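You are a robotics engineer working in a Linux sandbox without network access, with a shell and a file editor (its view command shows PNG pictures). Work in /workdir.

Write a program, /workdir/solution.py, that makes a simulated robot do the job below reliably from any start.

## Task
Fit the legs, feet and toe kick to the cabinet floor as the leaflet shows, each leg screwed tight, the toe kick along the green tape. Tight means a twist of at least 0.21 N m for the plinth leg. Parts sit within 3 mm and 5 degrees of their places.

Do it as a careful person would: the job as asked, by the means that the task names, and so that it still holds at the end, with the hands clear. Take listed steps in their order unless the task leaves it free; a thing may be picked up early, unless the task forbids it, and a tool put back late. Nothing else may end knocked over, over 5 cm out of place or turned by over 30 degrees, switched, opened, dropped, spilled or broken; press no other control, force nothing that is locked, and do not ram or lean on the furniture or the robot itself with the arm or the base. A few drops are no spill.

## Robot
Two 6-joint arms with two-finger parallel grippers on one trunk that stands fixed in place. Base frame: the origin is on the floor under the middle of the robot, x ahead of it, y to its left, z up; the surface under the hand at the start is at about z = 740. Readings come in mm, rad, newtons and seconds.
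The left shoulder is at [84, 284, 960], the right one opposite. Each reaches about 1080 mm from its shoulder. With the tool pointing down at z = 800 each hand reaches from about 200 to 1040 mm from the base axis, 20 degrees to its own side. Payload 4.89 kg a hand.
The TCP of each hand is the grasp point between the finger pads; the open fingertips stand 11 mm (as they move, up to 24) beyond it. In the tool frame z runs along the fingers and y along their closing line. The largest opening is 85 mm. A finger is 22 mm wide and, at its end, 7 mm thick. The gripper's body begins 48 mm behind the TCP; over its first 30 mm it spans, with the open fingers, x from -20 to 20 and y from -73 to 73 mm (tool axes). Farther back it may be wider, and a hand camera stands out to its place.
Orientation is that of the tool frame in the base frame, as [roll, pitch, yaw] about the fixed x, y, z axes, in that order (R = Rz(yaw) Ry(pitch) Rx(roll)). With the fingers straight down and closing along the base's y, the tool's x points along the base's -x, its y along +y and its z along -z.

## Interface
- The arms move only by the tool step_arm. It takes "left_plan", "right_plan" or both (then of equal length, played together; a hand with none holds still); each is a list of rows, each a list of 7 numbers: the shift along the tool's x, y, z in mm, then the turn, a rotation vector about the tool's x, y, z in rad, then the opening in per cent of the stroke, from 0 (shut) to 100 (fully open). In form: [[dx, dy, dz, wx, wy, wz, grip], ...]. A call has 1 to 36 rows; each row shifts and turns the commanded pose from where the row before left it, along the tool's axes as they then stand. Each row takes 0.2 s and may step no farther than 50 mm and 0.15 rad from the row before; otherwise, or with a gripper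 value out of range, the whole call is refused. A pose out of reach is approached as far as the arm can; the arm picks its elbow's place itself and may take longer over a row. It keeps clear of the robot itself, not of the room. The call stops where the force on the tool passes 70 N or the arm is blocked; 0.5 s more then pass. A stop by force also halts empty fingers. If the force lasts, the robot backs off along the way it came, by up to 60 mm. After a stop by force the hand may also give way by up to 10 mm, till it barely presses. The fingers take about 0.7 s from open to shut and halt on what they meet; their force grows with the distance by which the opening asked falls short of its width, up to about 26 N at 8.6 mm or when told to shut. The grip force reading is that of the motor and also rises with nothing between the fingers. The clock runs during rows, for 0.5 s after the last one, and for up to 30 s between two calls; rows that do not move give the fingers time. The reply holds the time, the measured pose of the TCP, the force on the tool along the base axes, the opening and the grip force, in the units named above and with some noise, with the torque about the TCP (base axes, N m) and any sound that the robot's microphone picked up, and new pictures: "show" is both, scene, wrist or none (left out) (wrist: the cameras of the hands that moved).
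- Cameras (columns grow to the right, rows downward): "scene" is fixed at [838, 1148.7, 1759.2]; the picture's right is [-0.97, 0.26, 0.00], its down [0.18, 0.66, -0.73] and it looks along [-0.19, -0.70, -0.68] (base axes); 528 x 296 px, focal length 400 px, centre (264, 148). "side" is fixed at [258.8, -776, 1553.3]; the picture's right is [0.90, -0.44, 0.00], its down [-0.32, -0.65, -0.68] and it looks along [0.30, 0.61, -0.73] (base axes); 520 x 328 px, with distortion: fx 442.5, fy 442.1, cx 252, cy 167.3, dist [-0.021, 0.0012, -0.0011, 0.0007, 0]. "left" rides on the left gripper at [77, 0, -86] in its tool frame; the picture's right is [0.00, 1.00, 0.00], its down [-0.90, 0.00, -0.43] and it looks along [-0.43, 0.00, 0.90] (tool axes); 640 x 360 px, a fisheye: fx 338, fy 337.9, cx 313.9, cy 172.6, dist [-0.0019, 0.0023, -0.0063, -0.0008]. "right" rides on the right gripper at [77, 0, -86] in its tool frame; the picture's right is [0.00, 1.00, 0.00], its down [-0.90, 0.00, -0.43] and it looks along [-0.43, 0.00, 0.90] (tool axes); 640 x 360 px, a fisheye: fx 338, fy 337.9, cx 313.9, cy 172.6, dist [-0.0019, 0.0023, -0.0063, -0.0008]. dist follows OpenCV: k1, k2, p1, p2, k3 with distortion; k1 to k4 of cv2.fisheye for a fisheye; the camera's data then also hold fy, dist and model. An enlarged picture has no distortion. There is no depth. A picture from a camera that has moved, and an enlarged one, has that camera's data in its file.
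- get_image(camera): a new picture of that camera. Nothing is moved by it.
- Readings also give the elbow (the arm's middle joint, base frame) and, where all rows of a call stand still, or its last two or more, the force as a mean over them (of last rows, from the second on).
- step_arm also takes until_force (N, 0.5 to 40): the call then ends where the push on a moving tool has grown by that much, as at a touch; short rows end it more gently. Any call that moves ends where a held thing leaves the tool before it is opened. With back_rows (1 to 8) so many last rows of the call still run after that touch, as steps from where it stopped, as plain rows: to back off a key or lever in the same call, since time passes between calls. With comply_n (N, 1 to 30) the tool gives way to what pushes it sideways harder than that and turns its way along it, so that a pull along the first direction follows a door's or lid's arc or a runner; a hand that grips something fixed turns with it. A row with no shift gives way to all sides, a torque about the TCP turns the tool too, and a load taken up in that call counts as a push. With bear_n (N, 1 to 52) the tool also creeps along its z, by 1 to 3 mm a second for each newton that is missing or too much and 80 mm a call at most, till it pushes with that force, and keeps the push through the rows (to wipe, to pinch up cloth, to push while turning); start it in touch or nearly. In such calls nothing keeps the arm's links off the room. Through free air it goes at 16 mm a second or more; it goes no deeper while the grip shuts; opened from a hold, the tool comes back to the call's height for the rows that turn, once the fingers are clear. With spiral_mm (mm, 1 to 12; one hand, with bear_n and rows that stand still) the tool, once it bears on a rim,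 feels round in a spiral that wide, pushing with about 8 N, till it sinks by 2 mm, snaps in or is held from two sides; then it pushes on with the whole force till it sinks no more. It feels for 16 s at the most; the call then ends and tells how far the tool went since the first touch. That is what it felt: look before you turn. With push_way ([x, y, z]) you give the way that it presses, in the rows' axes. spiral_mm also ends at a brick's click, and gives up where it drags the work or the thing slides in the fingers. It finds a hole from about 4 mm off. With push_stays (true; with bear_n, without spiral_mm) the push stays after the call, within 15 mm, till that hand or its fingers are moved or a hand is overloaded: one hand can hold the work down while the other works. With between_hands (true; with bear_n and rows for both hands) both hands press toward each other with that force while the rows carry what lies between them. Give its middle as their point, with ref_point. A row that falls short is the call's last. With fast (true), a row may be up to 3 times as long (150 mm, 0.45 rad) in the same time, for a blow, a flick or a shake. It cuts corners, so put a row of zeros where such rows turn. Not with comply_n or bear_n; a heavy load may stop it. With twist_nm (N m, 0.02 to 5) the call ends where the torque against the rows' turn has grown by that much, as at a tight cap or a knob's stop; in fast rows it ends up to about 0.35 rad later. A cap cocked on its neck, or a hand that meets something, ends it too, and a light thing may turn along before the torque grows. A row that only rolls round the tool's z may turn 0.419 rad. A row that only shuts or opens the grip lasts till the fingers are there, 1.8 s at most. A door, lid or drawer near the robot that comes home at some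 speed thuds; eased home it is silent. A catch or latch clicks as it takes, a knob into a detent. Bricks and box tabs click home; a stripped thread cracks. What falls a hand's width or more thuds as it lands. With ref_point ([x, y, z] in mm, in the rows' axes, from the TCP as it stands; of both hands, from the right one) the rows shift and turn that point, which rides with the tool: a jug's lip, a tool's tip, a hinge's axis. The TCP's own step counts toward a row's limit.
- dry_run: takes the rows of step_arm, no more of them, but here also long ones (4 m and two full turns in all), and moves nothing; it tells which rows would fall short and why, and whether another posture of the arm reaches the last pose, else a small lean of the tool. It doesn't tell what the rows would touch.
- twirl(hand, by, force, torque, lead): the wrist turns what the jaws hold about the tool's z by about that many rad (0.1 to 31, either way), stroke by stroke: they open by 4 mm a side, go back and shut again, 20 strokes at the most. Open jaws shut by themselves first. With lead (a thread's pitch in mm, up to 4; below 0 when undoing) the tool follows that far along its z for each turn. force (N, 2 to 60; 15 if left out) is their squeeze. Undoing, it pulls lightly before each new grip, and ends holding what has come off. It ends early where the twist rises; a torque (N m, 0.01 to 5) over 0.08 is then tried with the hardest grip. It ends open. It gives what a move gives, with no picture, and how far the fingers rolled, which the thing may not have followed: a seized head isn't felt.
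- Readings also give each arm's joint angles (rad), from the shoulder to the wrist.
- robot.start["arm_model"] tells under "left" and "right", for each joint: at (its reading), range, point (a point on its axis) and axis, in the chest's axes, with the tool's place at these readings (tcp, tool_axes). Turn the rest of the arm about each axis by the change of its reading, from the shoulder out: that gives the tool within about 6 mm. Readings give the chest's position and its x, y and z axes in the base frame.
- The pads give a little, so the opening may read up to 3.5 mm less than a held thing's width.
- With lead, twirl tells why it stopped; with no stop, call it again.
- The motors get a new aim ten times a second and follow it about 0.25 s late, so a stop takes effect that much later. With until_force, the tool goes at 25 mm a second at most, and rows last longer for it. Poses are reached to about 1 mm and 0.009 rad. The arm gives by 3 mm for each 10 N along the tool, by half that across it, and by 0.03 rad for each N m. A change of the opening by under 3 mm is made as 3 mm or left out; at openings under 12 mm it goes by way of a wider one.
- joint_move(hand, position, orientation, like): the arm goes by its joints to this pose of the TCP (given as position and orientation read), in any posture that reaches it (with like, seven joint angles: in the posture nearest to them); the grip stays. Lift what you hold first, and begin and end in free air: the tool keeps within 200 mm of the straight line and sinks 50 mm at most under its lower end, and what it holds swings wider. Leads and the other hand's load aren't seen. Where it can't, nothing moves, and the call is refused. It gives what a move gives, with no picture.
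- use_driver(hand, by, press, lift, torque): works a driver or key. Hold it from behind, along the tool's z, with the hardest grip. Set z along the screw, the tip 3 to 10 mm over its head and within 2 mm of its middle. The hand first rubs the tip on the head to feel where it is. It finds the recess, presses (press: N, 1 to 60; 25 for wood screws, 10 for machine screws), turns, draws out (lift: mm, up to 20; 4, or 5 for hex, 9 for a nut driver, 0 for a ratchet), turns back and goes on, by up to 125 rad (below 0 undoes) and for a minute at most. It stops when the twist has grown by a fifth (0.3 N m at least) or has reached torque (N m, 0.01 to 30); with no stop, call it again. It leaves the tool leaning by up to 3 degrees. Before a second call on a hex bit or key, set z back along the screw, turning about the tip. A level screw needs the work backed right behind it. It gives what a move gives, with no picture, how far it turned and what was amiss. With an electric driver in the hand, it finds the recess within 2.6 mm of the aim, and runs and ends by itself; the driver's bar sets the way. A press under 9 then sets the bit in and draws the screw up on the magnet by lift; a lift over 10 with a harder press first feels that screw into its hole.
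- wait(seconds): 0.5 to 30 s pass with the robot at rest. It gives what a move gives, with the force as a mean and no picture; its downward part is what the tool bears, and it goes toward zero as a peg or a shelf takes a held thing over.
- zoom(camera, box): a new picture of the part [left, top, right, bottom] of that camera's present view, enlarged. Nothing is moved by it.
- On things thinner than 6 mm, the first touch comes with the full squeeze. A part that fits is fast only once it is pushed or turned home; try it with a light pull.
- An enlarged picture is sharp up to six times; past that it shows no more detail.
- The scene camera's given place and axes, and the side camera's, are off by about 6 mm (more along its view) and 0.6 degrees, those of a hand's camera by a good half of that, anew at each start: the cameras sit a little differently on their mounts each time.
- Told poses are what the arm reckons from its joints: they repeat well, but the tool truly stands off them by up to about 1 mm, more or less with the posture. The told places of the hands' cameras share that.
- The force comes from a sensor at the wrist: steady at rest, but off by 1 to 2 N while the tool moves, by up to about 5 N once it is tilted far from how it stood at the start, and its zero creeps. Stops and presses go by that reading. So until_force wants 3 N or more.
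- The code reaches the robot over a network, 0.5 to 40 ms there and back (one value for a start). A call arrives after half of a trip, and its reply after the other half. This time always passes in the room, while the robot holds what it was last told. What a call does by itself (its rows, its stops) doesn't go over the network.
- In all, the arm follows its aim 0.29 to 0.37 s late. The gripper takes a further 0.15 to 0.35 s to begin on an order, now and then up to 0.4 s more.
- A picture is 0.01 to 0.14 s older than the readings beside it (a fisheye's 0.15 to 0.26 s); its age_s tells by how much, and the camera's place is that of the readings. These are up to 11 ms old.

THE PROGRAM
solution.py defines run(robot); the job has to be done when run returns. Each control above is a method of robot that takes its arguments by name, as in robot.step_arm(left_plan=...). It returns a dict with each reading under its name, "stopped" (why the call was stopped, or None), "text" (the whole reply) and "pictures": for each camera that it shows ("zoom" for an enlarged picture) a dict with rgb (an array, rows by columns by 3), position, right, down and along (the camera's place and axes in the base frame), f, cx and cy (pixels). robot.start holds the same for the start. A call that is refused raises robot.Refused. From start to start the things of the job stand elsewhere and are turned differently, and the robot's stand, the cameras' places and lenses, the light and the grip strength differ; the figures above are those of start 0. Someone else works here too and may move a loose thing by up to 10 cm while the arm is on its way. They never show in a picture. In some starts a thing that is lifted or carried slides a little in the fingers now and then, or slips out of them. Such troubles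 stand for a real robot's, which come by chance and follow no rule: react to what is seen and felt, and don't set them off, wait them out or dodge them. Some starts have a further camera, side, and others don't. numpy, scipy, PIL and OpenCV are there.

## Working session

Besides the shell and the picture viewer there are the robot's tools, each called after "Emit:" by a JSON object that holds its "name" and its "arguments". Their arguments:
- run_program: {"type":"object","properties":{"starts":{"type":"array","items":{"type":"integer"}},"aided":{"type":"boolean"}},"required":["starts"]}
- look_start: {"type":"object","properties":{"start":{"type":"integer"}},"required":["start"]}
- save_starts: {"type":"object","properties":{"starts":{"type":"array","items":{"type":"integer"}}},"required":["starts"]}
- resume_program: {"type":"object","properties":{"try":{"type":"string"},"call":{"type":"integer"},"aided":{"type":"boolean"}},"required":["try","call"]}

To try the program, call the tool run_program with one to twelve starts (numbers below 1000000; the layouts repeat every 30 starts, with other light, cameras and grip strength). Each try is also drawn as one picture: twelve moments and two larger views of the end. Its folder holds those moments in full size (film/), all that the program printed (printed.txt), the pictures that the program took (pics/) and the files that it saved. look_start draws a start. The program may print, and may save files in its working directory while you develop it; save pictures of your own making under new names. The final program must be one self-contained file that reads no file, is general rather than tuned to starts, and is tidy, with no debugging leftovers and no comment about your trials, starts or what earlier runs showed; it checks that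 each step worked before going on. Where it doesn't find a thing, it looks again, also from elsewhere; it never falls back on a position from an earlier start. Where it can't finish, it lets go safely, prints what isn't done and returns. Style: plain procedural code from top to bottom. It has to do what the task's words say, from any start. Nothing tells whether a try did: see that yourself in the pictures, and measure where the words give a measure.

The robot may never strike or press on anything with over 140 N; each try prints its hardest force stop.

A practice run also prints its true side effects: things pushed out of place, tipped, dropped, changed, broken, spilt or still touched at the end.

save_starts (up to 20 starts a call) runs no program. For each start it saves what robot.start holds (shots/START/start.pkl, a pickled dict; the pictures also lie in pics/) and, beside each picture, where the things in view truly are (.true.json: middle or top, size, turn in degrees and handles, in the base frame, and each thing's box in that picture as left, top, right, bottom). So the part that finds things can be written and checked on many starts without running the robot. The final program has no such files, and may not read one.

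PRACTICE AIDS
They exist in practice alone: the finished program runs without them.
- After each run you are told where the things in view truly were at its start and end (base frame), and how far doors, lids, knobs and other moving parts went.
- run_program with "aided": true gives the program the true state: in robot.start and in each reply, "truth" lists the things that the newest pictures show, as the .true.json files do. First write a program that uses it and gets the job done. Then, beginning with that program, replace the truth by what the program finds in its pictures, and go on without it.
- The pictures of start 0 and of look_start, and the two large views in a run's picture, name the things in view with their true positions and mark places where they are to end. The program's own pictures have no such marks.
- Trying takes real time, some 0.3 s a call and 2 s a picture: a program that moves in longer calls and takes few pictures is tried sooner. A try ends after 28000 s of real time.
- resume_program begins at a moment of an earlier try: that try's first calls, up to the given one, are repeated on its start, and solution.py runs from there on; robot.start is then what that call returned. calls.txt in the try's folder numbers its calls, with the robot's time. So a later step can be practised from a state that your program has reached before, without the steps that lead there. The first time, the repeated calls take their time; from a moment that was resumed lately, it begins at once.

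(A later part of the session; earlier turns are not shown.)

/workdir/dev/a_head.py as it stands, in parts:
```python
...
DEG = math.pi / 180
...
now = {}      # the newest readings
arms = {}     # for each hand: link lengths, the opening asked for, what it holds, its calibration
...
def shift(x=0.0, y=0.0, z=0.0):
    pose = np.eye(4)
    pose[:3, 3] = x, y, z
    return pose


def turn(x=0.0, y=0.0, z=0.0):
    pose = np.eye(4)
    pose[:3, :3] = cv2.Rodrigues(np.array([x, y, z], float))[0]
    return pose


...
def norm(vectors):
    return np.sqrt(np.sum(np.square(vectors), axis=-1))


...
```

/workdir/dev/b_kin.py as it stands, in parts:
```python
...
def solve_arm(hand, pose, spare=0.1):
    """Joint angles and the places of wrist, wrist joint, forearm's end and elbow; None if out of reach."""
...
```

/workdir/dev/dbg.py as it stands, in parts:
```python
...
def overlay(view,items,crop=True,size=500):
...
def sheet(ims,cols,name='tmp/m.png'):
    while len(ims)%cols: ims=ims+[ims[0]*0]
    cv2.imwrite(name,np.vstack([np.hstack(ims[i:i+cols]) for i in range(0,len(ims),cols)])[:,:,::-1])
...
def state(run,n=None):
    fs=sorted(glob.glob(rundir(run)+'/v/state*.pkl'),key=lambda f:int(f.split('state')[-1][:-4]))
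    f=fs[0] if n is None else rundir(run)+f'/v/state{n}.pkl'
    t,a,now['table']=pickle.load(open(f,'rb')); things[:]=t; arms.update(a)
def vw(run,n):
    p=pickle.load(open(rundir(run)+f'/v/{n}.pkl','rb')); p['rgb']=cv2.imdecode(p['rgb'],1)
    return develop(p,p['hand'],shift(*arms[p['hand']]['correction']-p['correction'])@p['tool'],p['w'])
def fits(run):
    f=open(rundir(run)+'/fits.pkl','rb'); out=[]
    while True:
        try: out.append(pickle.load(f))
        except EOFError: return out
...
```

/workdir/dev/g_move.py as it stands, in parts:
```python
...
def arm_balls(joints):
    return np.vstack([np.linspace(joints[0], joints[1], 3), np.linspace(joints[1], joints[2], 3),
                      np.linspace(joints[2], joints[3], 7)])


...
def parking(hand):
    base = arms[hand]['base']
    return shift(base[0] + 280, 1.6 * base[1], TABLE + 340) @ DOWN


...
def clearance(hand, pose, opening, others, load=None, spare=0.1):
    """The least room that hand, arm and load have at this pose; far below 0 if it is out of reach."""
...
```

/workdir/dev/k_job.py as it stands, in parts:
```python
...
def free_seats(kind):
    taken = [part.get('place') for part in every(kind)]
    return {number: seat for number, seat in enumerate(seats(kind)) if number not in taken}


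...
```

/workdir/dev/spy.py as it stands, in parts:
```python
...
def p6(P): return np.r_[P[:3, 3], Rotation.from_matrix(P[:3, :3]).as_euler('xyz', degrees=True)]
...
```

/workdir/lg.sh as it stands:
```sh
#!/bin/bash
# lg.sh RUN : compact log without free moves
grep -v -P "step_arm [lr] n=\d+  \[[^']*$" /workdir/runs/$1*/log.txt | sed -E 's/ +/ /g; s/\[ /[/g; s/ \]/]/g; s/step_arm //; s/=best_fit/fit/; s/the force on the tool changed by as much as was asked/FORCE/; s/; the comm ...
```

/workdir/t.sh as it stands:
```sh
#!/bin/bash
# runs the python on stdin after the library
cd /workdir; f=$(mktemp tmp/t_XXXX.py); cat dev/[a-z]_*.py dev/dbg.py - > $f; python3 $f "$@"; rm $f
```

Emit:
{"name": "run_program", "arguments": {"starts": [126,127,128,129,130,131,132,133,134,151,152,154], "aided": true}}

```text
start 126: the simulator could not run this start; take another

start 127: the program ran to its end; ended at 1856 s after 528 calls; force stops 0; side effects: none; picture: runs/020_start127/film.png
truly, at the start (base frame, mm): leg socket middle [410.0, 128.0, 753.0], turned -164.0 degrees; glide foot middle [461.0, -329.0, 757.0], turned -140.0 degrees; leg socket middle [534.0, 325.0, 753.0], turned -52.0 degrees; glide foot middle [584.0, -617.0, 757.0], turned 40.0 degrees; leg socket middle [779.0, 28.0, 753.0], turned 110.0 degrees; glide foot middle [569.0, -355.0, 757.0], turned -62.0 degrees; leg socket middle [464.0, 222.0, 753.0], turned 2.0 degrees; glide foot middle [809.0, -457.0, 757.0], turned 64.0 degrees; toe kick hanger middle [754.0, -189.0, 748.0], turned -110.0 degrees; toe kick hanger middle [522.0, -436.0, 748.0], turned 88.0 degrees; toe kick board middle [640.0, -511.0, 794.0], turned 180.0 degrees; plinth leg middle [902.0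, 199.0, 756.0], turned 108.0 degrees; plinth leg middle [634.0, 150.0, 756.0], turned -23.0 degrees; plinth leg middle [774.0, 414.0, 756.0], turned -146.0 degrees; plinth leg middle [653.0, 410.0, 756.0], turned -59.0 degrees
truly, at the end (base frame, mm): leg socket middle [652.0, -205.0, 771.0], turned -90.0 degrees; glide foot middle [528.0, 45.0, 846.0], turned 150.0 degrees; leg socket middle [528.0, 44.0, 771.0], turned -89.0 degrees; glide foot middle [652.0, -205.0, 846.0], turned 120.0 degrees; leg socket middle [652.0, 45.0, 771.0], turned 90.0 degrees; glide foot middle [528.0, -205.0, 846.0], turned 138.0 degrees; leg socket middle [528.0, -205.0, 771.0], turned 90.0 degrees; glide foot middle [652.0, 45.0, 846.0], turned -86.0 degrees; toe kick hanger middle [663.0, 45.0, 793.0], turned -91.0 degrees; toe kick hanger middle [663.0, -205.0, 793.0], turned -91.0 degrees; toe kick board middle [697.0, -81.0, 808.0], turned -90.0 degrees; plinth leg middle [528.0, 45.0, 806.0], turned 40.0 degrees; plinth leg middle [652.0, 45.0, 806.0], turned -86.0 degrees; plinth leg middle [652.0, -205.0, 806.0], turned 83.0 degrees; plinth leg middle [528.0, -205.0, 806.0], turned 36.0 degrees
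Trying again: the socket has been moved.
Trying again: a socket was not where it had been.
All parts are fitted, and the legs are tight.
real 2507 cpu 178 robot 1855.9 {'call': 528, 'view': 153, 'depth': 0, 'step_arm': 952.4, 'zoom': 150.4, 'twirl': 419.8}

start 128: the program ran to its end; ended at 1763 s after 529 calls; force stops 0; side effects: none; picture: runs/020_start128/film.png
truly, at the start (base frame, mm): leg socket middle [824.0, 438.0, 753.0], turned -24.0 degrees; glide foot middle [581.0, -311.0, 757.0], turned -93.0 degrees; leg socket middle [327.0, 116.0, 753.0], turned 59.0 degrees; glide foot middle [791.0, -155.0, 757.0], turned 79.0 degrees; leg socket middle [773.0, 196.0, 753.0], turned 131.0 degrees; glide foot middle [745.0, -44.0, 757.0], turned -95.0 degrees; leg socket middle [592.0, 446.0, 753.0], turned -49.0 degrees; glide foot middle [533.0, -520.0, 757.0], turned -41.0 degrees; toe kick hanger middle [531.0, -224.0, 748.0], turned 24.0 degrees; toe kick hanger middle [868.0, -329.0, 748.0], turned -85.0 degrees; toe kick board middle [640.0, -411.0, 794.0], turned 180.0 degrees; plinth leg middle [331.0, 217.0, 756.0], turned 49.0 degrees; plinth leg middle [935.0, 273.0, 756.0], turned 124.0 degrees; plinth leg middle [483.0, 385.0, 756.0], turned 88.0 degrees; plinth leg middle [697.0, 467.0, 756.0], turned 121.0 degrees
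truly, at the end (base frame, mm): leg socket middle [528.0, 145.0, 771.0], turned -90.0 degrees; glide foot middle [652.0, 145.0, 846.0], turned 130.0 degrees; leg socket middle [652.0, 146.0, 771.0], turned -90.0 degrees; glide foot middle [529.0, -105.0, 846.0], turned 9.0 degrees; leg socket middle [652.0, -106.0, 771.0], turned -91.0 degrees; glide foot middle [652.0, -105.0, 846.0], turned -135.0 degrees; leg socket middle [528.0, -105.0, 771.0], turned -90.0 degrees; glide foot middle [528.0, 145.0, 846.0], turned 136.0 degrees; toe kick hanger middle [663.0, -105.0, 793.0], turned -90.0 degrees; toe kick hanger middle [663.0, 145.0, 793.0], turned -90.0 degrees; toe kick board middle [696.0, 19.0, 808.0], turned -90.0 degrees; plinth leg middle [652.0, 145.0, 806.0], turned 101.0 degrees; plinth leg middle [528.0, 145.0, 806.0], turned 48.0 degrees; plinth leg middle [652.0, -105.0, 806.0], turned 27.0 degrees; plinth leg middle [528.0, -105.0, 806.0], turned 81.0 degrees
All parts are fitted, and the legs are tight.
real 2490 cpu 178 robot 1763.1 {'call': 529, 'view': 149, 'depth': 0, 'step_arm': 896.6, 'zoom': 140.4, 'twirl': 414.7}

start 129: the simulator could not run this start; take another

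start 130: the program ran to its end; ended at 1985 s after 596 calls; force stops 0; side effects: none; picture: runs/020_start130/film.png
truly, at the start (base frame, mm): leg socket middle [428.0, 260.0, 753.0], turned -98.0 degrees; glide foot middle [809.0, -466.0, 757.0], turned 45.0 degrees; leg socket middle [534.0, 403.0, 753.0], turned -153.0 degrees; glide foot middle [782.0, -148.0, 757.0], turned 36.0 degrees; leg socket middle [597.0, 118.0, 753.0], turned -93.0 degrees; glide foot middle [786.0, -341.0, 757.0], turned -67.0 degrees; leg socket middle [519.0, 246.0, 753.0], turned -119.0 degrees; glide foot middle [653.0, -688.0, 757.0], turned 109.0 degrees; toe kick hanger middle [412.0, -321.0, 748.0], turned -153.0 degrees; toe kick hanger middle [445.0, -457.0, 748.0], turned -96.0 degrees; toe kick board middle [640.0, -561.0, 794.0], turned 180.0 degrees; plinth leg middle [422.0, 83.0, 756.0], turned -132.0 degrees; plinth leg middle [698.0, 300.0, 756.0], turned -18.0 degrees; plinth leg middle [893.0, 313.0, 756.0], turned 93.0 degrees; plinth leg middle [776.0, 95.0, 756.0], turned -175.0 degrees
truly, at the end (base frame, mm): leg socket middle [529.0, -255.0, 771.0], turned -90.0 degrees; glide foot middle [528.0, -255.0, 846.0], turned -32.0 degrees; leg socket middle [652.0, -6.0, 771.0], turned -90.0 degrees; glide foot middle [652.0, -255.0, 846.0], turned -177.0 degrees; leg socket middle [652.0, -255.0, 771.0], turned -90.0 degrees; glide foot middle [652.0, -5.0, 846.0], turned 71.0 degrees; leg socket middle [528.0, -5.0, 771.0], turned -90.0 degrees; glide foot middle [528.0, -5.0, 846.0], turned 2.0 degrees; toe kick hanger middle [663.0, -5.0, 793.0], turned -90.0 degrees; toe kick hanger middle [663.0, -255.0, 793.0], turned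 -89.0 degrees; toe kick board middle [696.0, -130.0, 808.0], turned -90.0 degrees; plinth leg middle [528.0, -255.0, 806.0], turned -39.0 degrees; plinth leg middle [652.0, -5.0, 806.0], turned -93.0 degrees; plinth leg middle [652.0, -255.0, 806.0], turned 57.0 degrees; plinth leg middle [528.0, -5.0, 806.0], turned 80.0 degrees
Trying again: the leg has been moved.
Trying again: the left arm falls short of its aim.
Trying again: a leg was not where it had been.
Trying again: the left arm falls short of its aim.
Trying again: stopped in row 14 (right hand): the held thing left the tool; the commanded pose is now the measured one.
Trying again: a hanger was not where it had been.
All parts are fitted, and the legs are tight.
real 2616 cpu 187 robot 1985.3 {'call': 596, 'view': 169, 'depth': 0, 'step_arm': 1057.6, 'zoom': 155.0, 'twirl': 425.5}

start 131: the program ran to its end; ended at 1884 s after 543 calls; force stops 0; side effects: none; picture: runs/020_start131/film.png
truly, at the start (base frame, mm): leg socket middle [538.0, 339.0, 753.0], turned 22.0 degrees; glide foot middle [939.0, -247.0, 757.0], turned 17.0 degrees; leg socket middle [558.0, 433.0, 753.0], turned 165.0 degrees; glide foot middle [369.0, -172.0, 757.0], turned -90.0 degrees; leg socket middle [599.0, 225.0, 753.0], turned -80.0 degrees; glide foot middle [739.0, -13.0, 757.0], turned -147.0 degrees; leg socket middle [334.0, 36.0, 753.0], turned 39.0 degrees; glide foot middle [748.0, -161.0, 757.0], turned 140.0 degrees; toe kick hanger middle [861.0, -352.0, 748.0], turned 2.0 degrees; toe kick hanger middle [556.0, -597.0, 748.0], turned -62.0 degrees; toe kick board middle [570.0, -429.0, 790.0], turned -180.0 degrees; plinth leg middle [803.0, 57.0, 756.0], turned 96.0 degrees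; plinth leg middle [843.0, 347.0, 756.0], turned 103.0 degrees; plinth leg middle [659.0, 475.0, 756.0], turned -76.0 degrees; plinth leg middle [772.0, 191.0, 756.0], turned 8.0 degrees; cabinet leg leaflet middle [952.0, 18.0, 873.0], turned -89.0 degrees
truly, at the end (base frame, mm): leg socket middle [528.0, 95.0, 771.0], turned 90.0 degrees; glide foot middle [652.0, 95.0, 846.0], turned -60.0 degrees; leg socket middle [652.0, -156.0, 771.0], turned 90.0 degrees; glide foot middle [528.0, -155.0, 846.0], turned 57.0 degrees; leg socket middle [528.0, -155.0, 771.0], turned -90.0 degrees; glide foot middle [652.0, -155.0, 846.0], turned 133.0 degrees; leg socket middle [652.0, 94.0, 771.0], turned 89.0 degrees; glide foot middle [529.0, 95.0, 846.0], turned -96.0 degrees; toe kick hanger middle [662.0, 95.0, 793.0], turned -91.0 degrees; toe kick hanger middle [663.0, -155.0, 793.0], turned -89.0 degrees; toe kick board middle [696.0, -30.0, 808.0], turned -90.0 degrees; plinth leg middle [528.0, -155.0, 806.0], turned -97.0 degrees; plinth leg middle [652.0, 95.0, 806.0], turned 80.0 degrees; plinth leg middle [652.0, -155.0, 806.0], turned 52.0 degrees; plinth leg middle [528.0, 95.0, 806.0], turned 74.0 degrees
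All parts are fitted, and the legs are tight.
real 2598 cpu 185 robot 1884.4 {'call': 543, 'view': 151, 'depth': 0, 'step_arm': 942.1, 'zoom': 144.6, 'twirl': 488.0}

start 132: the simulator could not run this start; take another

start 133: the program ran to its end; ended at 1944 s after 559 calls; force stops 0; side effects: none; picture: runs/020_start133/film.png
truly, at the start (base frame, mm): leg socket middle [479.0, 263.0, 753.0], turned -3.0 degrees; glide foot middle [903.0, -73.0, 757.0], turned -93.0 degrees; leg socket middle [458.0, 417.0, 753.0], turned 1.0 degrees; glide foot middle [615.0, -317.0, 757.0], turned 101.0 degrees; leg socket middle [667.0, 249.0, 753.0], turned -68.0 degrees; glide foot middle [460.0, -345.0, 757.0], turned 117.0 degrees; leg socket middle [650.0, 429.0, 753.0], turned 72.0 degrees; glide foot middle [953.0, -322.0, 757.0], turned -147.0 degrees; toe kick hanger middle [873.0, -165.0, 748.0], turned -75.0 degrees; toe kick hanger middle [486.0, -84.0, 748.0], turned 132.0 degrees; toe kick board middle [740.0, -461.0, 794.0], turned 180.0 degrees; plinth leg middle [982.0, 237.0, 756.0], turned -105.0 degrees; plinth leg middle [890.0, 184.0, 756.0], turned -7.0 degrees; plinth leg middle [834.0, 112.0, 756.0], turned 0.0 degrees; plinth leg middle [900.0, 99.0, 756.0], turned -115.0 degrees
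truly, at the end (base frame, mm): leg socket middle [628.0, 95.0, 771.0], turned -89.0 degrees; glide foot middle [752.0, 94.0, 846.0], turned -84.0 degrees; leg socket middle [752.0, -155.0, 771.0], turned 90.0 degrees; glide foot middle [751.0, -155.0, 846.0], turned -29.0 degrees; leg socket middle [752.0, 95.0, 771.0], turned -89.0 degrees; glide foot middle [628.0, 95.0, 846.0], turned 53.0 degrees; leg socket middle [628.0, -156.0, 771.0], turned 89.0 degrees; glide foot middle [628.0, -155.0, 846.0], turned -120.0 degrees; toe kick hanger middle [762.0, -155.0, 793.0], turned -89.0 degrees; toe kick hanger middle [763.0, 95.0, 793.0], turned -90.0 degrees; toe kick board middle [796.0, -29.0, 808.0], turned -90.0 degrees; plinth leg middle [752.0, 95.0, 806.0], turned 76.0 degrees; plinth leg middle [752.0, -155.0, 806.0], turned 73.0 degrees; plinth leg middle [628.0, -155.0, 806.0], turned 104.0 degrees; plinth leg middle [628.0, 95.0, 806.0], turned -81.0 degrees
Trying again: the board cannot be made out in the fingers.
All parts are fitted, and the legs are tight.
real 2579 cpu 179 robot 1944.3 {'call': 559, 'view': 152, 'depth': 0, 'step_arm': 1013.8, 'zoom': 297.5, 'twirl': 437.9}

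start 134: the simulator could not run this start; take another

start 151: the program ran to its end; ended at 1993 s after 585 calls; force stops 0; side effects: none; picture: runs/020_start151/film.png
truly, at the start (base frame, mm): leg socket middle [457.0, 55.0, 753.0], turned 163.0 degrees; glide foot middle [682.0, -620.0, 757.0], turned 37.0 degrees; leg socket middle [575.0, 445.0, 753.0], turned 168.0 degrees; glide foot middle [909.0, -353.0, 757.0], turned -141.0 degrees; leg socket middle [468.0, 239.0, 753.0], turned -19.0 degrees; glide foot middle [526.0, -355.0, 757.0], turned -44.0 degrees; leg socket middle [909.0, 252.0, 753.0], turned 160.0 degrees; glide foot middle [760.0, -291.0, 758.0], turned -11.0 degrees; toe kick hanger middle [624.0, -347.0, 748.0], turned -145.0 degrees; toe kick hanger middle [819.0, -164.0, 748.0], turned 20.0 degrees; toe kick board middle [690.0, -511.0, 794.0], turned 180.0 degrees; plinth leg middle [785.0, 63.0, 756.0], turned -3.0 degrees; plinth leg middle [597.0, 278.0, 756.0], turned 22.0 degrees; plinth leg middle [791.0, 439.0, 756.0], turned -106.0 degrees; plinth leg middle [615.0, 187.0, 756.0], turned 13.0 degrees
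truly, at the end (base frame, mm): leg socket middle [702.0, -205.0, 771.0], turned 90.0 degrees; glide foot middle [578.0, -205.0, 846.0], turned 50.0 degrees; leg socket middle [578.0, -205.0, 771.0], turned 90.0 degrees; glide foot middle [578.0, 45.0, 846.0], turned -14.0 degrees; leg socket middle [702.0, 44.0, 771.0], turned -90.0 degrees; glide foot middle [701.0, -205.0, 846.0], turned 179.0 degrees; leg socket middle [578.0, 45.0, 771.0], turned 90.0 degrees; glide foot middle [702.0, 44.0, 846.0], turned 10.0 degrees; toe kick hanger middle [713.0, 44.0, 793.0], turned -90.0 degrees; toe kick hanger middle [713.0, -205.0, 793.0], turned -89.0 degrees; toe kick board middle [746.0, -80.0, 808.0], turned -90.0 degrees; plinth leg middle [578.0, -205.0, 806.0], turned -58.0 degrees; plinth leg middle [578.0, 45.0, 806.0], turned 58.0 degrees; plinth leg middle [702.0, -205.0, 806.0], turned 57.0 degrees; plinth leg middle [702.0, 45.0, 806.0], turned 94.0 degrees
Trying again: stopped in row 11 (right hand): the held thing left the tool; the commanded pose is now the measured one.
Trying again: a socket was not where it had been.
Trying again: stopped in row 15 (left hand): the held thing left the tool; the commanded pose is now the measured one.
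Trying again: a leg was not where it had been.
All parts are fitted, and the legs are tight.
real 2640 cpu 180 robot 1992.8 {'call': 585, 'view': 165, 'depth': 0, 'step_arm': 1111.1, 'zoom': 158.2, 'twirl': 445.1}

start 152: the program did not end by itself; ended at 125 s after 59 calls; force stops 0; side effects: none; picture: runs/020_start152/film.png
truly, at the start (base frame, mm): leg socket middle [899.0, 115.0, 753.0], turned 74.0 degrees; glide foot middle [577.0, -135.0, 757.0], turned 83.0 degrees; leg socket middle [556.0, 451.0, 753.0], turned -37.0 degrees; glide foot middle [981.0, -351.0, 757.0], turned -128.0 degrees; leg socket middle [754.0, 481.0, 753.0], turned 11.0 degrees; glide foot middle [616.0, -224.0, 757.0], turned 144.0 degrees; leg socket middle [545.0, 233.0, 753.0], turned 160.0 degrees; glide foot middle [904.0, -121.0, 757.0], turned 68.0 degrees; toe kick hanger middle [534.0, -379.0, 748.0], turned -157.0 degrees; toe kick hanger middle [736.0, -551.0, 748.0], turned -13.0 degrees; toe kick board middle [790.0, -461.0, 794.0], turned 180.0 degrees; plinth leg middle [921.0, 441.0, 756.0], turned 148.0 degrees; plinth leg middle [789.0, 349.0, 756.0], turned 167.0 degrees; plinth leg middle [986.0, 295.0, 756.0], turned 58.0 degrees; plinth leg middle [906.0, -21.0, 756.0], turned -81.0 degrees
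truly, at the end (base frame, mm): leg socket middle [899.0, 115.0, 753.0], turned 74.0 degrees; glide foot middle [577.0, -135.0, 757.0], turned 83.0 degrees; leg socket middle [556.0, 451.0, 753.0], turned -37.0 degrees; glide foot middle [981.0, -351.0, 757.0], turned -128.0 degrees; leg socket middle [754.0, 481.0, 753.0], turned 11.0 degrees; glide foot middle [616.0, -224.0, 757.0], turned 144.0 degrees; leg socket middle [545.0, 233.0, 753.0], turned 160.0 degrees; glide foot middle [904.0, -121.0, 757.0], turned 68.0 degrees; toe kick hanger middle [534.0, -379.0, 748.0], turned -157.0 degrees; toe kick hanger middle [736.0, -551.0, 748.0], turned -13.0 degrees; toe kick board middle [790.0, -461.0, 794.0], turned 180.0 degrees; plinth leg middle [921.0, 441.0, 756.0], turned 148.0 degrees; plinth leg middle [789.0, 349.0, 756.0], turned 167.0 degrees; plinth leg middle [986.0, 295.0, 756.0], turned 58.0 degrees; plinth leg middle [906.0, -21.0, 756.0], turned -81.0 degrees; cabinet leg leaflet middle [1057.0, -40.0, 873.0], turned -87.0 degrees

start 154: the program ran to its end; ended at 1865 s after 555 calls; force stops 0; side effects: none; picture: runs/020_start154/film.png
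truly, at the start (base frame, mm): leg socket middle [544.0, 298.0, 753.0], turned -155.0 degrees; glide foot middle [660.0, -245.0, 763.0], turned -90.0 degrees; leg socket middle [568.0, 518.0, 753.0], turned 29.0 degrees; glide foot middle [828.0, -299.0, 757.0], turned -9.0 degrees; leg socket middle [900.0, 349.0, 753.0], turned -104.0 degrees; glide foot middle [556.0, -331.0, 757.0], turned 12.0 degrees; leg socket middle [382.0, 387.0, 753.0], turned -149.0 degrees; glide foot middle [776.0, -170.0, 757.0], turned -70.0 degrees; toe kick hanger middle [553.0, -238.0, 748.0], turned 126.0 degrees; toe kick hanger middle [441.0, -306.0, 748.0], turned -167.0 degrees; toe kick board middle [715.0, -473.0, 790.0], turned -165.0 degrees; plinth leg middle [357.0, 186.0, 756.0], turned 84.0 degrees; plinth leg middle [443.0, 229.0, 783.0], turned 90.0 degrees; plinth leg middle [747.0, -27.0, 756.0], turned -96.0 degrees; plinth leg middle [688.0, 493.0, 756.0], turned 110.0 degrees; cabinet leg leaflet middle [929.0, 9.0, 873.0], turned -91.0 degrees
truly, at the end (base frame, mm): leg socket middle [528.0, -105.0, 771.0], turned -90.0 degrees; glide foot middle [528.0, -106.0, 846.0], turned 16.0 degrees; leg socket middle [652.0, -105.0, 771.0], turned 90.0 degrees; glide foot middle [652.0, 145.0, 846.0], turned -80.0 degrees; leg socket middle [528.0, 145.0, 771.0], turned -90.0 degrees; glide foot middle [652.0, -105.0, 846.0], turned -121.0 degrees; leg socket middle [652.0, 144.0, 771.0], turned -90.0 degrees; glide foot middle [528.0, 145.0, 846.0], turned -73.0 degrees; toe kick hanger middle [663.0, 145.0, 793.0], turned -90.0 degrees; toe kick hanger middle [663.0, -105.0, 793.0], turned -90.0 degrees; toe kick board middle [696.0, 20.0, 808.0], turned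 -90.0 degrees; plinth leg middle [528.0, 145.0, 806.0], turned -82.0 degrees; plinth leg middle [652.0, -105.0, 806.0], turned -154.0 degrees; plinth leg middle [652.0, 145.0, 806.0], turned -69.0 degrees; plinth leg middle [528.0, -105.0, 806.0], turned 82.0 degrees
Trying again: stopped in row 6 (right hand): the held thing left the tool; the commanded pose is now the measured one.
Trying again: a foot was not where it had been.
Trying again: a foot was not where it had been.
All parts are fitted, and the legs are tight.
real 2618 cpu 198 robot 1865.2 {'call': 555, 'view': 160, 'depth': 0, 'step_arm': 971.0, 'zoom': 149.6, 'twirl': 430.3, 'wait': 1.2}
```

```bash
cd /workdir; ls runs | grep 020; ls runs/020_start152; cat runs/020_start152/printed.txt; tail -5 runs/020_start152/log.txt | cut -c1-200; tail -3 runs/020_start152/calls.txt | cut -c1-200; free -m; cat /sys/fs/cgroup/memory.max /sys/fs/cgroup/memory.peak /sys/fs/cgroup/memory.events 2>/dev/null; df -h /workdir | tail -1; du -sh runs; nproc
```

```text
020_start126
020_start127
020_start128
020_start129
020_start130
020_start131
020_start132
020_start133
020_start134
020_start151
020_start152
020_start154
calls.txt
film
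film.png
fits.pkl
log.txt
pics
printed.txt
solution.py
v
  =best_fit leg_rack [16, 15, 13, 14] 0.39 [ 856.5 -336.4  740.     0.     0.    90. ] moved [2.5 1.6 0. ] 0.0 true  0s
  =best_fit foot_rack [16, 15, 14, 13] 0.94 [ 853.2 -336.9  740.    -0.    -0.    -0. ] moved [-0.8  1.1  0. ] 0.0 true  0s
  =best_fit foot_rack [7, 6, 4] 0.33 [876.5 298.5 740.   -0.    0.   -0. ] moved [-1.5 -3.5  0. ] 0.0 true  0s
  =best_fit foot_rack [7, 6, 4, 5] 0.36 [879.1 283.  740.    0.   -0.   -0. ] moved [ 1.1  1.  -0. ] 0.0 true  0s
  =best_fit board [17, 12, 16, 13] 0.81 [ 789.9 -469.6  743.7   -0.    -0.    90. ] moved [ 0.2 11.3 -0.3] 2.1 true [ 0.1 17.7  0.3  0. ] 0s
57 121.4 s zoom
58 125.1 s step_arm
59 125.1 s zoom
               total        used        free      shared  buff/cache   available
Mem:            3984         362        3414          13         438        3622
Swap:              0           0           0
/dev/vda        252G  5.5G   76G   7% /
3.9G	runs
2
```

```bash
cd /workdir; grep -B14 -A3 "falls short" runs/020_start130/log.txt | sed -E 's/ +/ /g' | cut -c1-220; echo ======; grep -B14 -A22 "see_load the board cannot" runs/020_start133/log.txt | sed -E 's/ +/ /g' | cut -c1-220
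```

```text
 pick_up leg
 #269 t=947 (2) step_arm l n=1 [792.5 96.9 899.2] F [ 1.2 -0.2 1.3] w 50.3 
 #270 t=949 (1) step_arm l n=7 [813.3 98.5 823.2] F [ 0.8 -0.7 0.2] w 50.3 
 =still_there True leg [85] [0.54, 0.94] 0.97 0s
 #272 t=952 (2) step_arm l n=9 {'until_force': 6} [813.6 98.8 778.8] F [ 0.8 -0.9 1.1] w 50.3 
 #273 t=953 (1) step_arm l n=2 [813. 97.7 778. ] F [ 0.9 -0.9 1. ] w 50.3 
 #274 t=954 (1) step_arm l n=2 [812.4 98.7 778.1] F [ 1.1 -0.7 0.5] w 50.3 
 #275 t=956 (2) step_arm l n=1 [812.5 98.5 777.9] F [ 0.8 -1. 0.6] w 31.8 
 #276 t=958 (2) step_arm l n=5 [812.6 98.4 823.9] F [ 1.2 -0.8 -0.4] w 31.8 
 put_down leg
 #277 t=963 (5) step_arm l n=25 [ 517.6 -243.3 948.3] F [2.1 0.6 1.7] w 31.8 ['left hand out of reach, approached as far as the arm can: row 19 (row 19: the arm would meet the other arm; short by 17.0 mm and 0.052 rad)']
 #278 t=964 (1) step_arm l n=6 [ 518.3 -243.2 947. ] F [2.3 0.4 1.7] w 31.8 ['left hand out of reach, approached as far as the arm can: row 1 (row 1: the arm would meet the other arm; short by 30.0 mm and 0.017 rad)']
 #279 t=965 (1) step_arm l n=6 [ 518.3 -243.2 947.1] F [2.4 0.5 1.8] w 31.8 ['left hand out of reach, approached as far as the arm can: row 1 (row 1: the arm would meet the other arm; short by 31.0 mm and 0.035 rad)']
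 #280 t=966 (1) step_arm l n=6 [ 518.3 -243.2 947.1] F [2.1 0.5 1.9] w 31.8 ['left hand out of reach, approached as far as the arm can: row 1 (row 1: the arm would meet the other arm; short by 31.0 mm and 0.035 rad)']
 TROUBLE put_down the left arm falls short of its aim
 TROUBLE fit_part the left arm falls short of its aim
 empty_hands state280
 #281 t=967 (1) step_arm l n=1 [ 518.3 -243.2 947.1] F [2.1 0.6 1.8] w 31.8 
 #282 t=972 (5) step_arm l n=20 [813.4 97.9 821. ] F [ 1. -0.5 0. ] w 31.8 
--
 #301 t=1024 (2) step_arm l n=1 [793. 96.3 898.3] F [ 0.7 -0.8 1.2] w 50.0 
 #302 t=1026 (1) step_arm l n=7 [813.2 94. 824.3] F [ 0.2 -0.5 0.8] w 50.0 
 =still_there True leg [93] [0.49, 0.94] 0.97 0s
 #304 t=1029 (2) step_arm l n=10 {'until_force': 6} [813.1 94.2 777.8] F [ 0.6 -0.5 0.9] w 50.0 
 #305 t=1030 (1) step_arm l n=2 [812.4 93.6 779.2] F [ 1.1 -0.2 0.4] w 50.0 
 #306 t=1032 (1) step_arm l n=2 [813.3 92.6 777.6] F [ 0.5 -0.4 0.6] w 50.0 
 #307 t=1033 (1) step_arm l n=2 [813.1 94.3 778.9] F [ 0.5 -0.8 0.3] w 50.0 
 #308 t=1035 (2) step_arm l n=1 [813.1 94.3 778.9] F [ 0.7 -0.8 0.4] w 31.1 
 #309 t=1037 (2) step_arm l n=5 [813.5 94.1 824. ] F [ 0.6 -0.6 -0.4] w 31.1 
 put_down leg
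 #310 t=1042 (6) step_arm l n=25 [ 518.3 -242.5 948.2] F [2.3 0.9 1.8] w 31.1 ['left hand out of reach, approached as far as the arm can: row 19 (row 19: the arm would meet the other arm; short by 18.0 mm and 0.052 rad)'
 #311 t=1043 (1) step_arm l n=6 [ 518.2 -242.5 947.3] F [2. 0.9 1.4] w 31.1 ['left hand out of reach, approached as far as the arm can: row 1 (row 1: the arm would meet the other arm; short by 30.0 mm and 0.035 rad)']
 #312 t=1044 (1) step_arm l n=6 [ 518.2 -242.5 947.4] F [2.1 0.9 1.5] w 31.1 ['left hand out of reach, approached as far as the arm can: row 1 (row 1: the arm would meet the other arm; short by 31.0 mm and 0.035 rad)']
 #313 t=1045 (2) step_arm l n=6 [ 518.2 -242.5 947.3] F [2.2 1. 1.6] w 31.1 ['left hand out of reach, approached as far as the arm can: row 1 (row 1: the arm would meet the other arm; short by 31.0 mm and 0.035 rad)']
 TROUBLE put_down the left arm falls short of its aim
 TROUBLE fit_part the left arm falls short of its aim
 empty_hands state313
 #314 t=1047 (2) step_arm l n=1 [ 518.2 -242.5 947.3] F [2.1 1. 1.5] w 31.1 
 #315 t=1052 (6) step_arm l n=20 [813.3 94.4 824.4] F [ 0.7 -0.9 0.2] w 31.1 
======
 #401 t=1577 (2) step_arm r n=17 [ 739.8 -469.1 882.5] F [-0.9 -0.4 -0.4] w 30.4 
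 =still_there True board [110] [1.1, 0.93] 0.96 0s
 #403 t=1580 (2) step_arm r n=10 {'until_force': 6} [ 739.8 -469.7 836.4] F [-1. 0.3 0.4] w 30.4 
 #404 t=1581 (1) step_arm r n=2 [ 739.8 -469.8 836.5] F [-0.9 0.2 0.4] w 30.4 
 #405 t=1583 (1) step_arm r n=1 [ 739.7 -469.8 836.5] F [-1.4 0.3 0.7] w 12.9 
 #406 t=1584 (2) step_arm r n=5 [ 740.9 -470. 882.5] F [-1.1 -0.1 -4. ] w 12.9 
 put_down board
 #407 t=1590 (6) step_arm r n=25 [805.5 -29.8 890.2] F [-0.3 -0.3 -3.1] w 12.9 
 see_load
 #408 t=1595 (4) step_arm l n=18 [706.1 190.9 973.8] F [-0.4 -1.3 0.6] w 85.0 
 #410 t=1598 (2) step_arm l n=10 [663.7 117.7 973.6] F [ 0.3 -1.2 -0.2] w 85.0 
 #412 t=1602 (4) step_arm l n=16 [ 340.3 671.9 1080.6] F [ 0. -1.2 -0.2] w 85.0 
 =best_fit board [111, 112] 0.18 [805.7 -30.7 797.2 0. -0.2 -0.1] moved [-0. -1.1 0. ] 0.0 true [ 0.5 0.6 -21.1 0. ] 0s
 =best_fit board [111, 112] 0.23 [805.7 -30.4 788.4 0.4 -0.2 -0.2] moved [-0. -0.1 -8.8] 0.4 true [ 0.5 0.8 -12.4 0. ] 1s
 TROUBLE see_load the board cannot be made out in the fingers
 TROUBLE put_down the board cannot be made out in the fingers
 TROUBLE fit_part the board cannot be made out in the fingers
 empty_hands state412
 #413 t=1604 (2) step_arm r n=1 [805.7 -29.8 889.8] F [-0.2 0.1 -3.6] w 12.9 
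 #414 t=1609 (5) step_arm r n=22 [ 739.8 -470.6 882.5] F [-0.7 -1. -3.3] w 12.9 
 #415 t=1613 (3) step_arm r n=22 {'until_force': 5} [ 740. -470.2 867.2] F [-0.8 0. 1.9] w 0.0 ["stopped in row 14 (right hand): the force on the tool changed by as much as was asked; the commanded pose now lies on the r
 #416 t=1614 (1) step_arm r n=1 [ 739.9 -470.1 867.5] F [-0.7 0.2 0.5] w 10.1 
 #417 t=1616 (1) step_arm r n=4 [ 739.8 -470. 911.8] F [-0.1 -0.3 -0.7] w 10.1 
 fit_part board [ 740. -469.8 743.5 0. 0. -90. ] state417
 inspect board
 #418 t=1620 (2) step_arm r n=17 [ 740. -346.3 1036.6] F [-0.5 -0.3 0. ] w 10.1 
 #419 t=1622 (1) step_arm r n=1 [ 740. -346.3 1036.6] F [-0.7 -0.3 0. ] w 84.7 
 #421 t=1629 (4) step_arm r n=29 [ 739.2 -575.8 1035.5] F [-0.6 -0.1 -1. ] w 84.7 
 =best_fit board [113, 114] 0.91 [ 741.3 -470.1 743.6 -0. -0.1 -89.8] moved [ 1.3 -0.2 0.2] 0.3 true [-0.3 -0. 0.4 0. ] 0s
 =best_fit board [113, 114] 0.80 [ 741.2 -470.4 743.6 -0. -0.3 -89.8] moved [-0. -0.1 -0.1] 0.1 true [-0.2 0.1 0.4 0. ] 0s
 =inspect True 1s
 =plan_move right 1.8 30.8 30.8 lean 0 0 end [805.4 -29.7 758. 0. -0. 0. ] 0s
 pick_up board
 #423 t=1632 (1) step_arm r n=1 [ 739.2 -575.8 1035.5] F [-0.5 -0.5 -0.8] w 30.4 
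 #424 t=1636 (2) step_arm r n=17 [ 741.7 -469.4 881.8] F [-0.4 -0.8 -0.5] w 30.4 
 =still_there True board [115] [1.09, 0.93] 0.96 0s
 #426 t=1639 (2) step_arm r n=9 {'until_force': 6} [ 741.3 -469.8 836.7] F [-0.7 -0.1 0.1] w 30.4 
```

```bash
cd /workdir; dmesg 2>/dev/null | grep -i "killed process" | tail -5 | cut -c1-200; grep -A16 "#426 " runs/020_start133/log.txt | sed -E 's/ +/ /g' | cut -c1-220; grep "#415 " runs/020_start133/log.txt; for r in runs/020_start1{27,28,30,31,33,51,54} runs/019_start12{0,3,5}; do echo $r; ./lg.sh $(basename $r) 250 | grep -A2 "see_load$" | grep " fit " | awk 'NR%2==1{a=$0} NR%2==0{print a "|" $0}' | sed -E 's/ fit ([a-z]+) \[[0-9, ]+\] ([0-9.]+) \[[^]]*\] moved (\[[^]]*\] [0-9.]+) true \[[^]]*\]/ \1 \2 \3/g' | python3 -c "
import sys,re
for l in sys.stdin:
    a,b=l.split('|'); f=lambda s:[float(x) for x in re.findall(r'-?\d+\.\d*',s)]
    a_,b_=f(a),f(b)
    if b_[0]>a_[0]+0.02 or max(map(abs,a_[1:4]))>1.5 or a_[0]<0.6: print('  ',l.strip())
"; done
```

```text
 #426 t=1639 (2) step_arm r n=9 {'until_force': 6} [ 741.3 -469.8 836.7] F [-0.7 -0.1 0.1] w 30.4 
 #427 t=1640 (1) step_arm r n=2 [ 741.3 -471. 836.9] F [-0.4 -0.3 -0.4] w 30.4 
 #428 t=1641 (1) step_arm r n=2 [ 741.6 -469.7 837. ] F [-0.6 -0.2 -0.1] w 30.4 
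 #429 t=1642 (1) step_arm r n=1 [ 741.5 -469.7 837. ] F [-1.5 -0.5 -0.1] w 12.9 
 #430 t=1644 (2) step_arm r n=5 [ 741.1 -469.8 882.5] F [-0.5 0.2 -4.5] w 12.9 
 put_down board
 #431 t=1650 (6) step_arm r n=25 [804.3 -29.3 891.5] F [-0.8 -0.1 -4. ] w 12.9 
 see_load
 #432 t=1654 (4) step_arm l n=18 [705.2 191. 974.9] F [ 0.3 -0.9 0.1] w 85.0 
 #434 t=1658 (3) step_arm l n=10 [664.1 118. 974.9] F [ 0.1 -0.9 0.2] w 85.0 
 #436 t=1662 (4) step_arm l n=16 [ 338.9 670.9 1082.5] F [ 0.3 -0.4 -0.1] w 85.0 
 =best_fit board [116, 117] 0.59 [805. -30.2 797.5 0.1 -0.1 -0.1] moved [ 0. -0.8 -0.6] 0.0 true [0.2 0.3 0.5 0. ] 0s
 =best_fit board [116, 117] 0.59 [804.9 -30.3 797.6 0. -0.1 -0.1] moved [-0.1 -0.1 0.1] 0.1 true [0.3 0.3 0.4 0. ] 1s
 =best_fit floor [116, 117] 0.75 [688.9 -29.9 739.9 0. -0. 0. ] moved [-0.4 -0.2 -0.1] 0.0 true 0s
 #437 t=1665 (3) step_arm r n=3 [804.2 -29.7 872.8] F [-0.4 -0.6 -3.3] w 12.9 
 #438 t=1666 (1) step_arm r n=2 [804.3 -28.6 871.6] F [-0.6 -0.6 -3.3] w 12.9 
 #439 t=1670 (4) step_arm r n=15 {'until_force': 5} [804.6 -28.7 850.9] F [-1.3 -0.6 -1.6] w 12.9 
  #415 t=1613 (3) step_arm r n=22 {'until_force': 5} [ 740.  -470.2  867.2] F [-0.8  0.   1.9] w 0.0 ["stopped in row 14 (right hand): the force on the tool changed by as much as was asked; the commanded pose now lies on the row's line, as far along as the tool got"]
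runs/020_start127
runs/020_start128
runs/020_start130
   leg 0.87 [1.1 0.5 -0.4] 7.0| leg 0.94 [-0.4 -0.6 -0.1] 1.0
   leg 0.52 [-0.6 -1.2 -3.] 0.0| leg 0.95 [-0.8 -1.3 -4.4] 0.7
runs/020_start131
runs/020_start133
   socket 0.93 [0.4 -0. -4.4] 1.8| socket 0.92 [0.1 -0.2 -0.4] 0.8
   leg 0.85 [-0.2 0.3 -0.6] 7.0| leg 0.92 [-0. 0.2 0.1] 0.5
   board 0.18 [-0. -1.1 0.] 0.0| board 0.23 [-0. -0.1 -8.8] 0.4
   board 0.59 [0. -0.8 -0.6] 0.0| board 0.59 [-0.1 -0.1 0.1] 0.1
runs/020_start151
runs/020_start154
   leg 0.91 [-0.8 -0. -0.1] 0.0| leg 0.96 [-0.1 0.3 -0.] 0.3
   foot 0.74 [-0.9 -0.9 0.7] 7.0| foot 0.82 [-0.2 -0.3 0.5] 0.7
runs/019_start120
   leg 0.87 [0. -0.9 -0.] 0.0| leg 0.90 [-0. 0.2 -0.] 0.5
   hanger 0.71 [1. -2. -0.8] 4.3| hanger 0.92 [-0.3 0.5 0.3] 4.4
   foot 0.80 [0.9 0.9 0.6] 7.0| foot 0.85 [0. 0.3 0.6] 1.3
runs/019_start123
runs/019_start125
   socket 0.90 [0.3 0.5 0.4] 0.7| socket 0.93 [-0.1 -0. 0.] 0.6
   leg 0.91 [0.7 1.1 -0.] 0.0| leg 0.96 [0. -0.8 -0.2] 1.1
   leg 0.96 [1.9 0.1 0.3] 7.0| leg 0.98 [0. -0.2 0.2] 0.2
   leg 0.36 [0.1 -0.6 -0.6] 7.0| leg 0.59 [-0.2 -2.2 -2.2] 12.2
   leg 0.60 [-0. 0. -0.1] 7.0| leg 0.97 [0. -7.3 -17.3] 12.3
```

```bash
cd /workdir; export OMP_NUM_THREADS=1; ./t.sh <<'E'
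run='020_start133'
state(run)
ims=[]
for f in fits(run):
    if f['views']==[111,112]:
        for k in f['views']: ims.append(overlay(vw(run,k),[(f['kind'],f['starts'][0])],crop=False,size=640))
        break
print(vw(run,111)['image'].shape)
sheet(ims,2)
E
```

```text
(640, 640, 3)
```

View /workdir/tmp/m.png

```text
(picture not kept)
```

```bash
cd /workdir; export OMP_NUM_THREADS=1; grep "=plan_move" runs/020_start130/log.txt | sed -n 5,12p | cut -c1-200; grep -h "out of reach" runs/0{19,20}_*/log.txt | grep -o "row [0-9]*: [a-z ']*" | sed 's/row [0-9]*: //' | sort | uniq -c; ./t.sh <<'E'
state('020_start130',280)
part=arms['left']['load']
print(arms['right']['base'],parking('right')[:3,3],solve_arm('right',parking('right'))[1])
for yaw in range(0,360,5):
    for s in free_seats('leg').values():
        T=shift(z=46)@s@turn(z=yaw*DEG)@part['grip']
        if norm(T[:3,3]-(518,-243,947))<36 and solve_arm('left',T):
            print(yaw,T[:3,3],norm(T[:3,3]-(518.3,-243.2,947.1)).round(1),solve_arm('left',T)[1][:3].ravel(), clearance('left',T,32,[]))
E
```

```text
  =plan_move left 4.3 50.0 50.0 lean 45 45 end [ 652.2 -255.   768.    -0.    -0.  -125. ] 1s
  =plan_move left 4.6 50.0 50.0 lean 45 45 end [652.3  -5.  768.    0.    0.   90. ] 0s
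  =plan_move left 4.5 50.0 50.0 lean 45 45 end [ 528.2 -254.9  768.    -0.    -0.   -90. ] 0s
  =plan_move left 6.2 50.0 50.0 lean 15 75 end [ 528.2 -254.9  768.    -0.     0.    -0. ] 0s
  =plan_move left 7.0 50.0 50.0 lean 15 75 end [ 528.2 -254.9  768.    -0.     0.    -0. ] 1s
  =plan_move left 3.9 50.0 50.0 lean 45 45 end [ 528.2 -254.9  768.    -0.    -0.  -150. ] 0s
  =plan_move left 7.7 50.0 50.0 lean 18 75 end [ 528.3   -4.9  768.    -0.    -0.  -130. ] 1s
  =plan_move right 4.5 60.6 60.6 lean 0 0 end [ 652.2 -255.   785.    -0.     0.    -0. ] 3s
      8 the arm would meet the other arm
[  60.  -419.9  959.9] [ 340.   -671.84 1080.  ] [[ 340.   -671.84 1322.05]
 [ 294.31 -582.87 1322.05]
 [ 181.31 -640.9  1322.05]
 [   3.17 -294.05 1361.9 ]]
```

```bash
cd /workdir; export OMP_NUM_THREADS=1; ./t.sh <<'E'
state('020_start130',280)
part=arms['left']['load']
T=shift(528.2,-254.9,768+41)@part['grip']
print(p6(T),T[:3,2],solve_arm('left',T))
T[:3,3]=518.3,-243.2,947.1
J=solve_arm('left',T)[1]; print(J)
R=solve_arm('right',parking('right'))[1]
up=np.linspace(R[3],arms['right']['base'],10)
print(norm(arm_balls(J)[:,None]-up).min(1))
print(norm(arm_balls(J)[:,None]-arm_balls(R)).min(1))
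print(now['arm_model']['right'])
E
```

```text
[ 506.1  -254.65  888.6  -179.29  -74.57   -0.6 ] [ 0.96  0.   -0.27] (array([-1.08,  1.1 ,  1.3 ,  3.44,  2.59, -2.69]), array([[ 272.81, -255.22,  952.98],
       [ 248.86, -210.92,  866.59],
       [ 360.56, -150.53,  866.59],
       [ 233.72,   84.09, 1153.87]]))
[[ 285.01 -243.78 1011.48]
 [ 260.82 -201.43  924.18]
 [ 371.07 -138.44  924.18]
 [ 229.96  108.55 1193.9 ]]
[282.57 288.12 298.89 298.89 359.54 421.03 421.03 427.64 435.92 445.84 457.81 471.68 487.19]
[436.65 473.54 510.31 510.31 546.86 588.01 588.01 558.19 529.66 507.97 494.03 488.5  491.67]
{'at': [0.31067, 0.17802, 0.0, 1.65126, 1.82963, 1.57027, 0.31102], 'range': [[-2.96706, 2.96706], [-1.65806, 1.95477], [0.0, 0.0], [0.03491, 2.86234], [-1.15192, 4.76475], [-2.96706, 2.96706], [-3.05433, 3.05433]], 'point': [[60.0, -420.0, 0.0], [17.8, -288.6, 0.0], [17.8, -288.6, 0.0], [129.5, -390.3, 418.3], [490.3, -274.5, 318.1], [451.5, -153.6, 318.1], [546.7, -122.9, 218.1]], 'axis': [[0.0, 0.0, 1.0], [-0.3057, 0.9521, 0.0], [0.0, 0.0, 0.0], [-0.3057, 0.9521, 0.0], [0.3057, -0.9521, 0.0], [-0.9521, -0.3057, -0.0004], [0.0003, 0.0006, -1.0]], 'slides': [False, False, False, False, False, False, False], 'tcp': [546.8, -122.9, 76.1], 'tool_axes': [[-1.0, 0.0003, -0.0003], [0.0003, 1.0, 0.0006], [0.0003, 0.0006, -1.0]]}
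```

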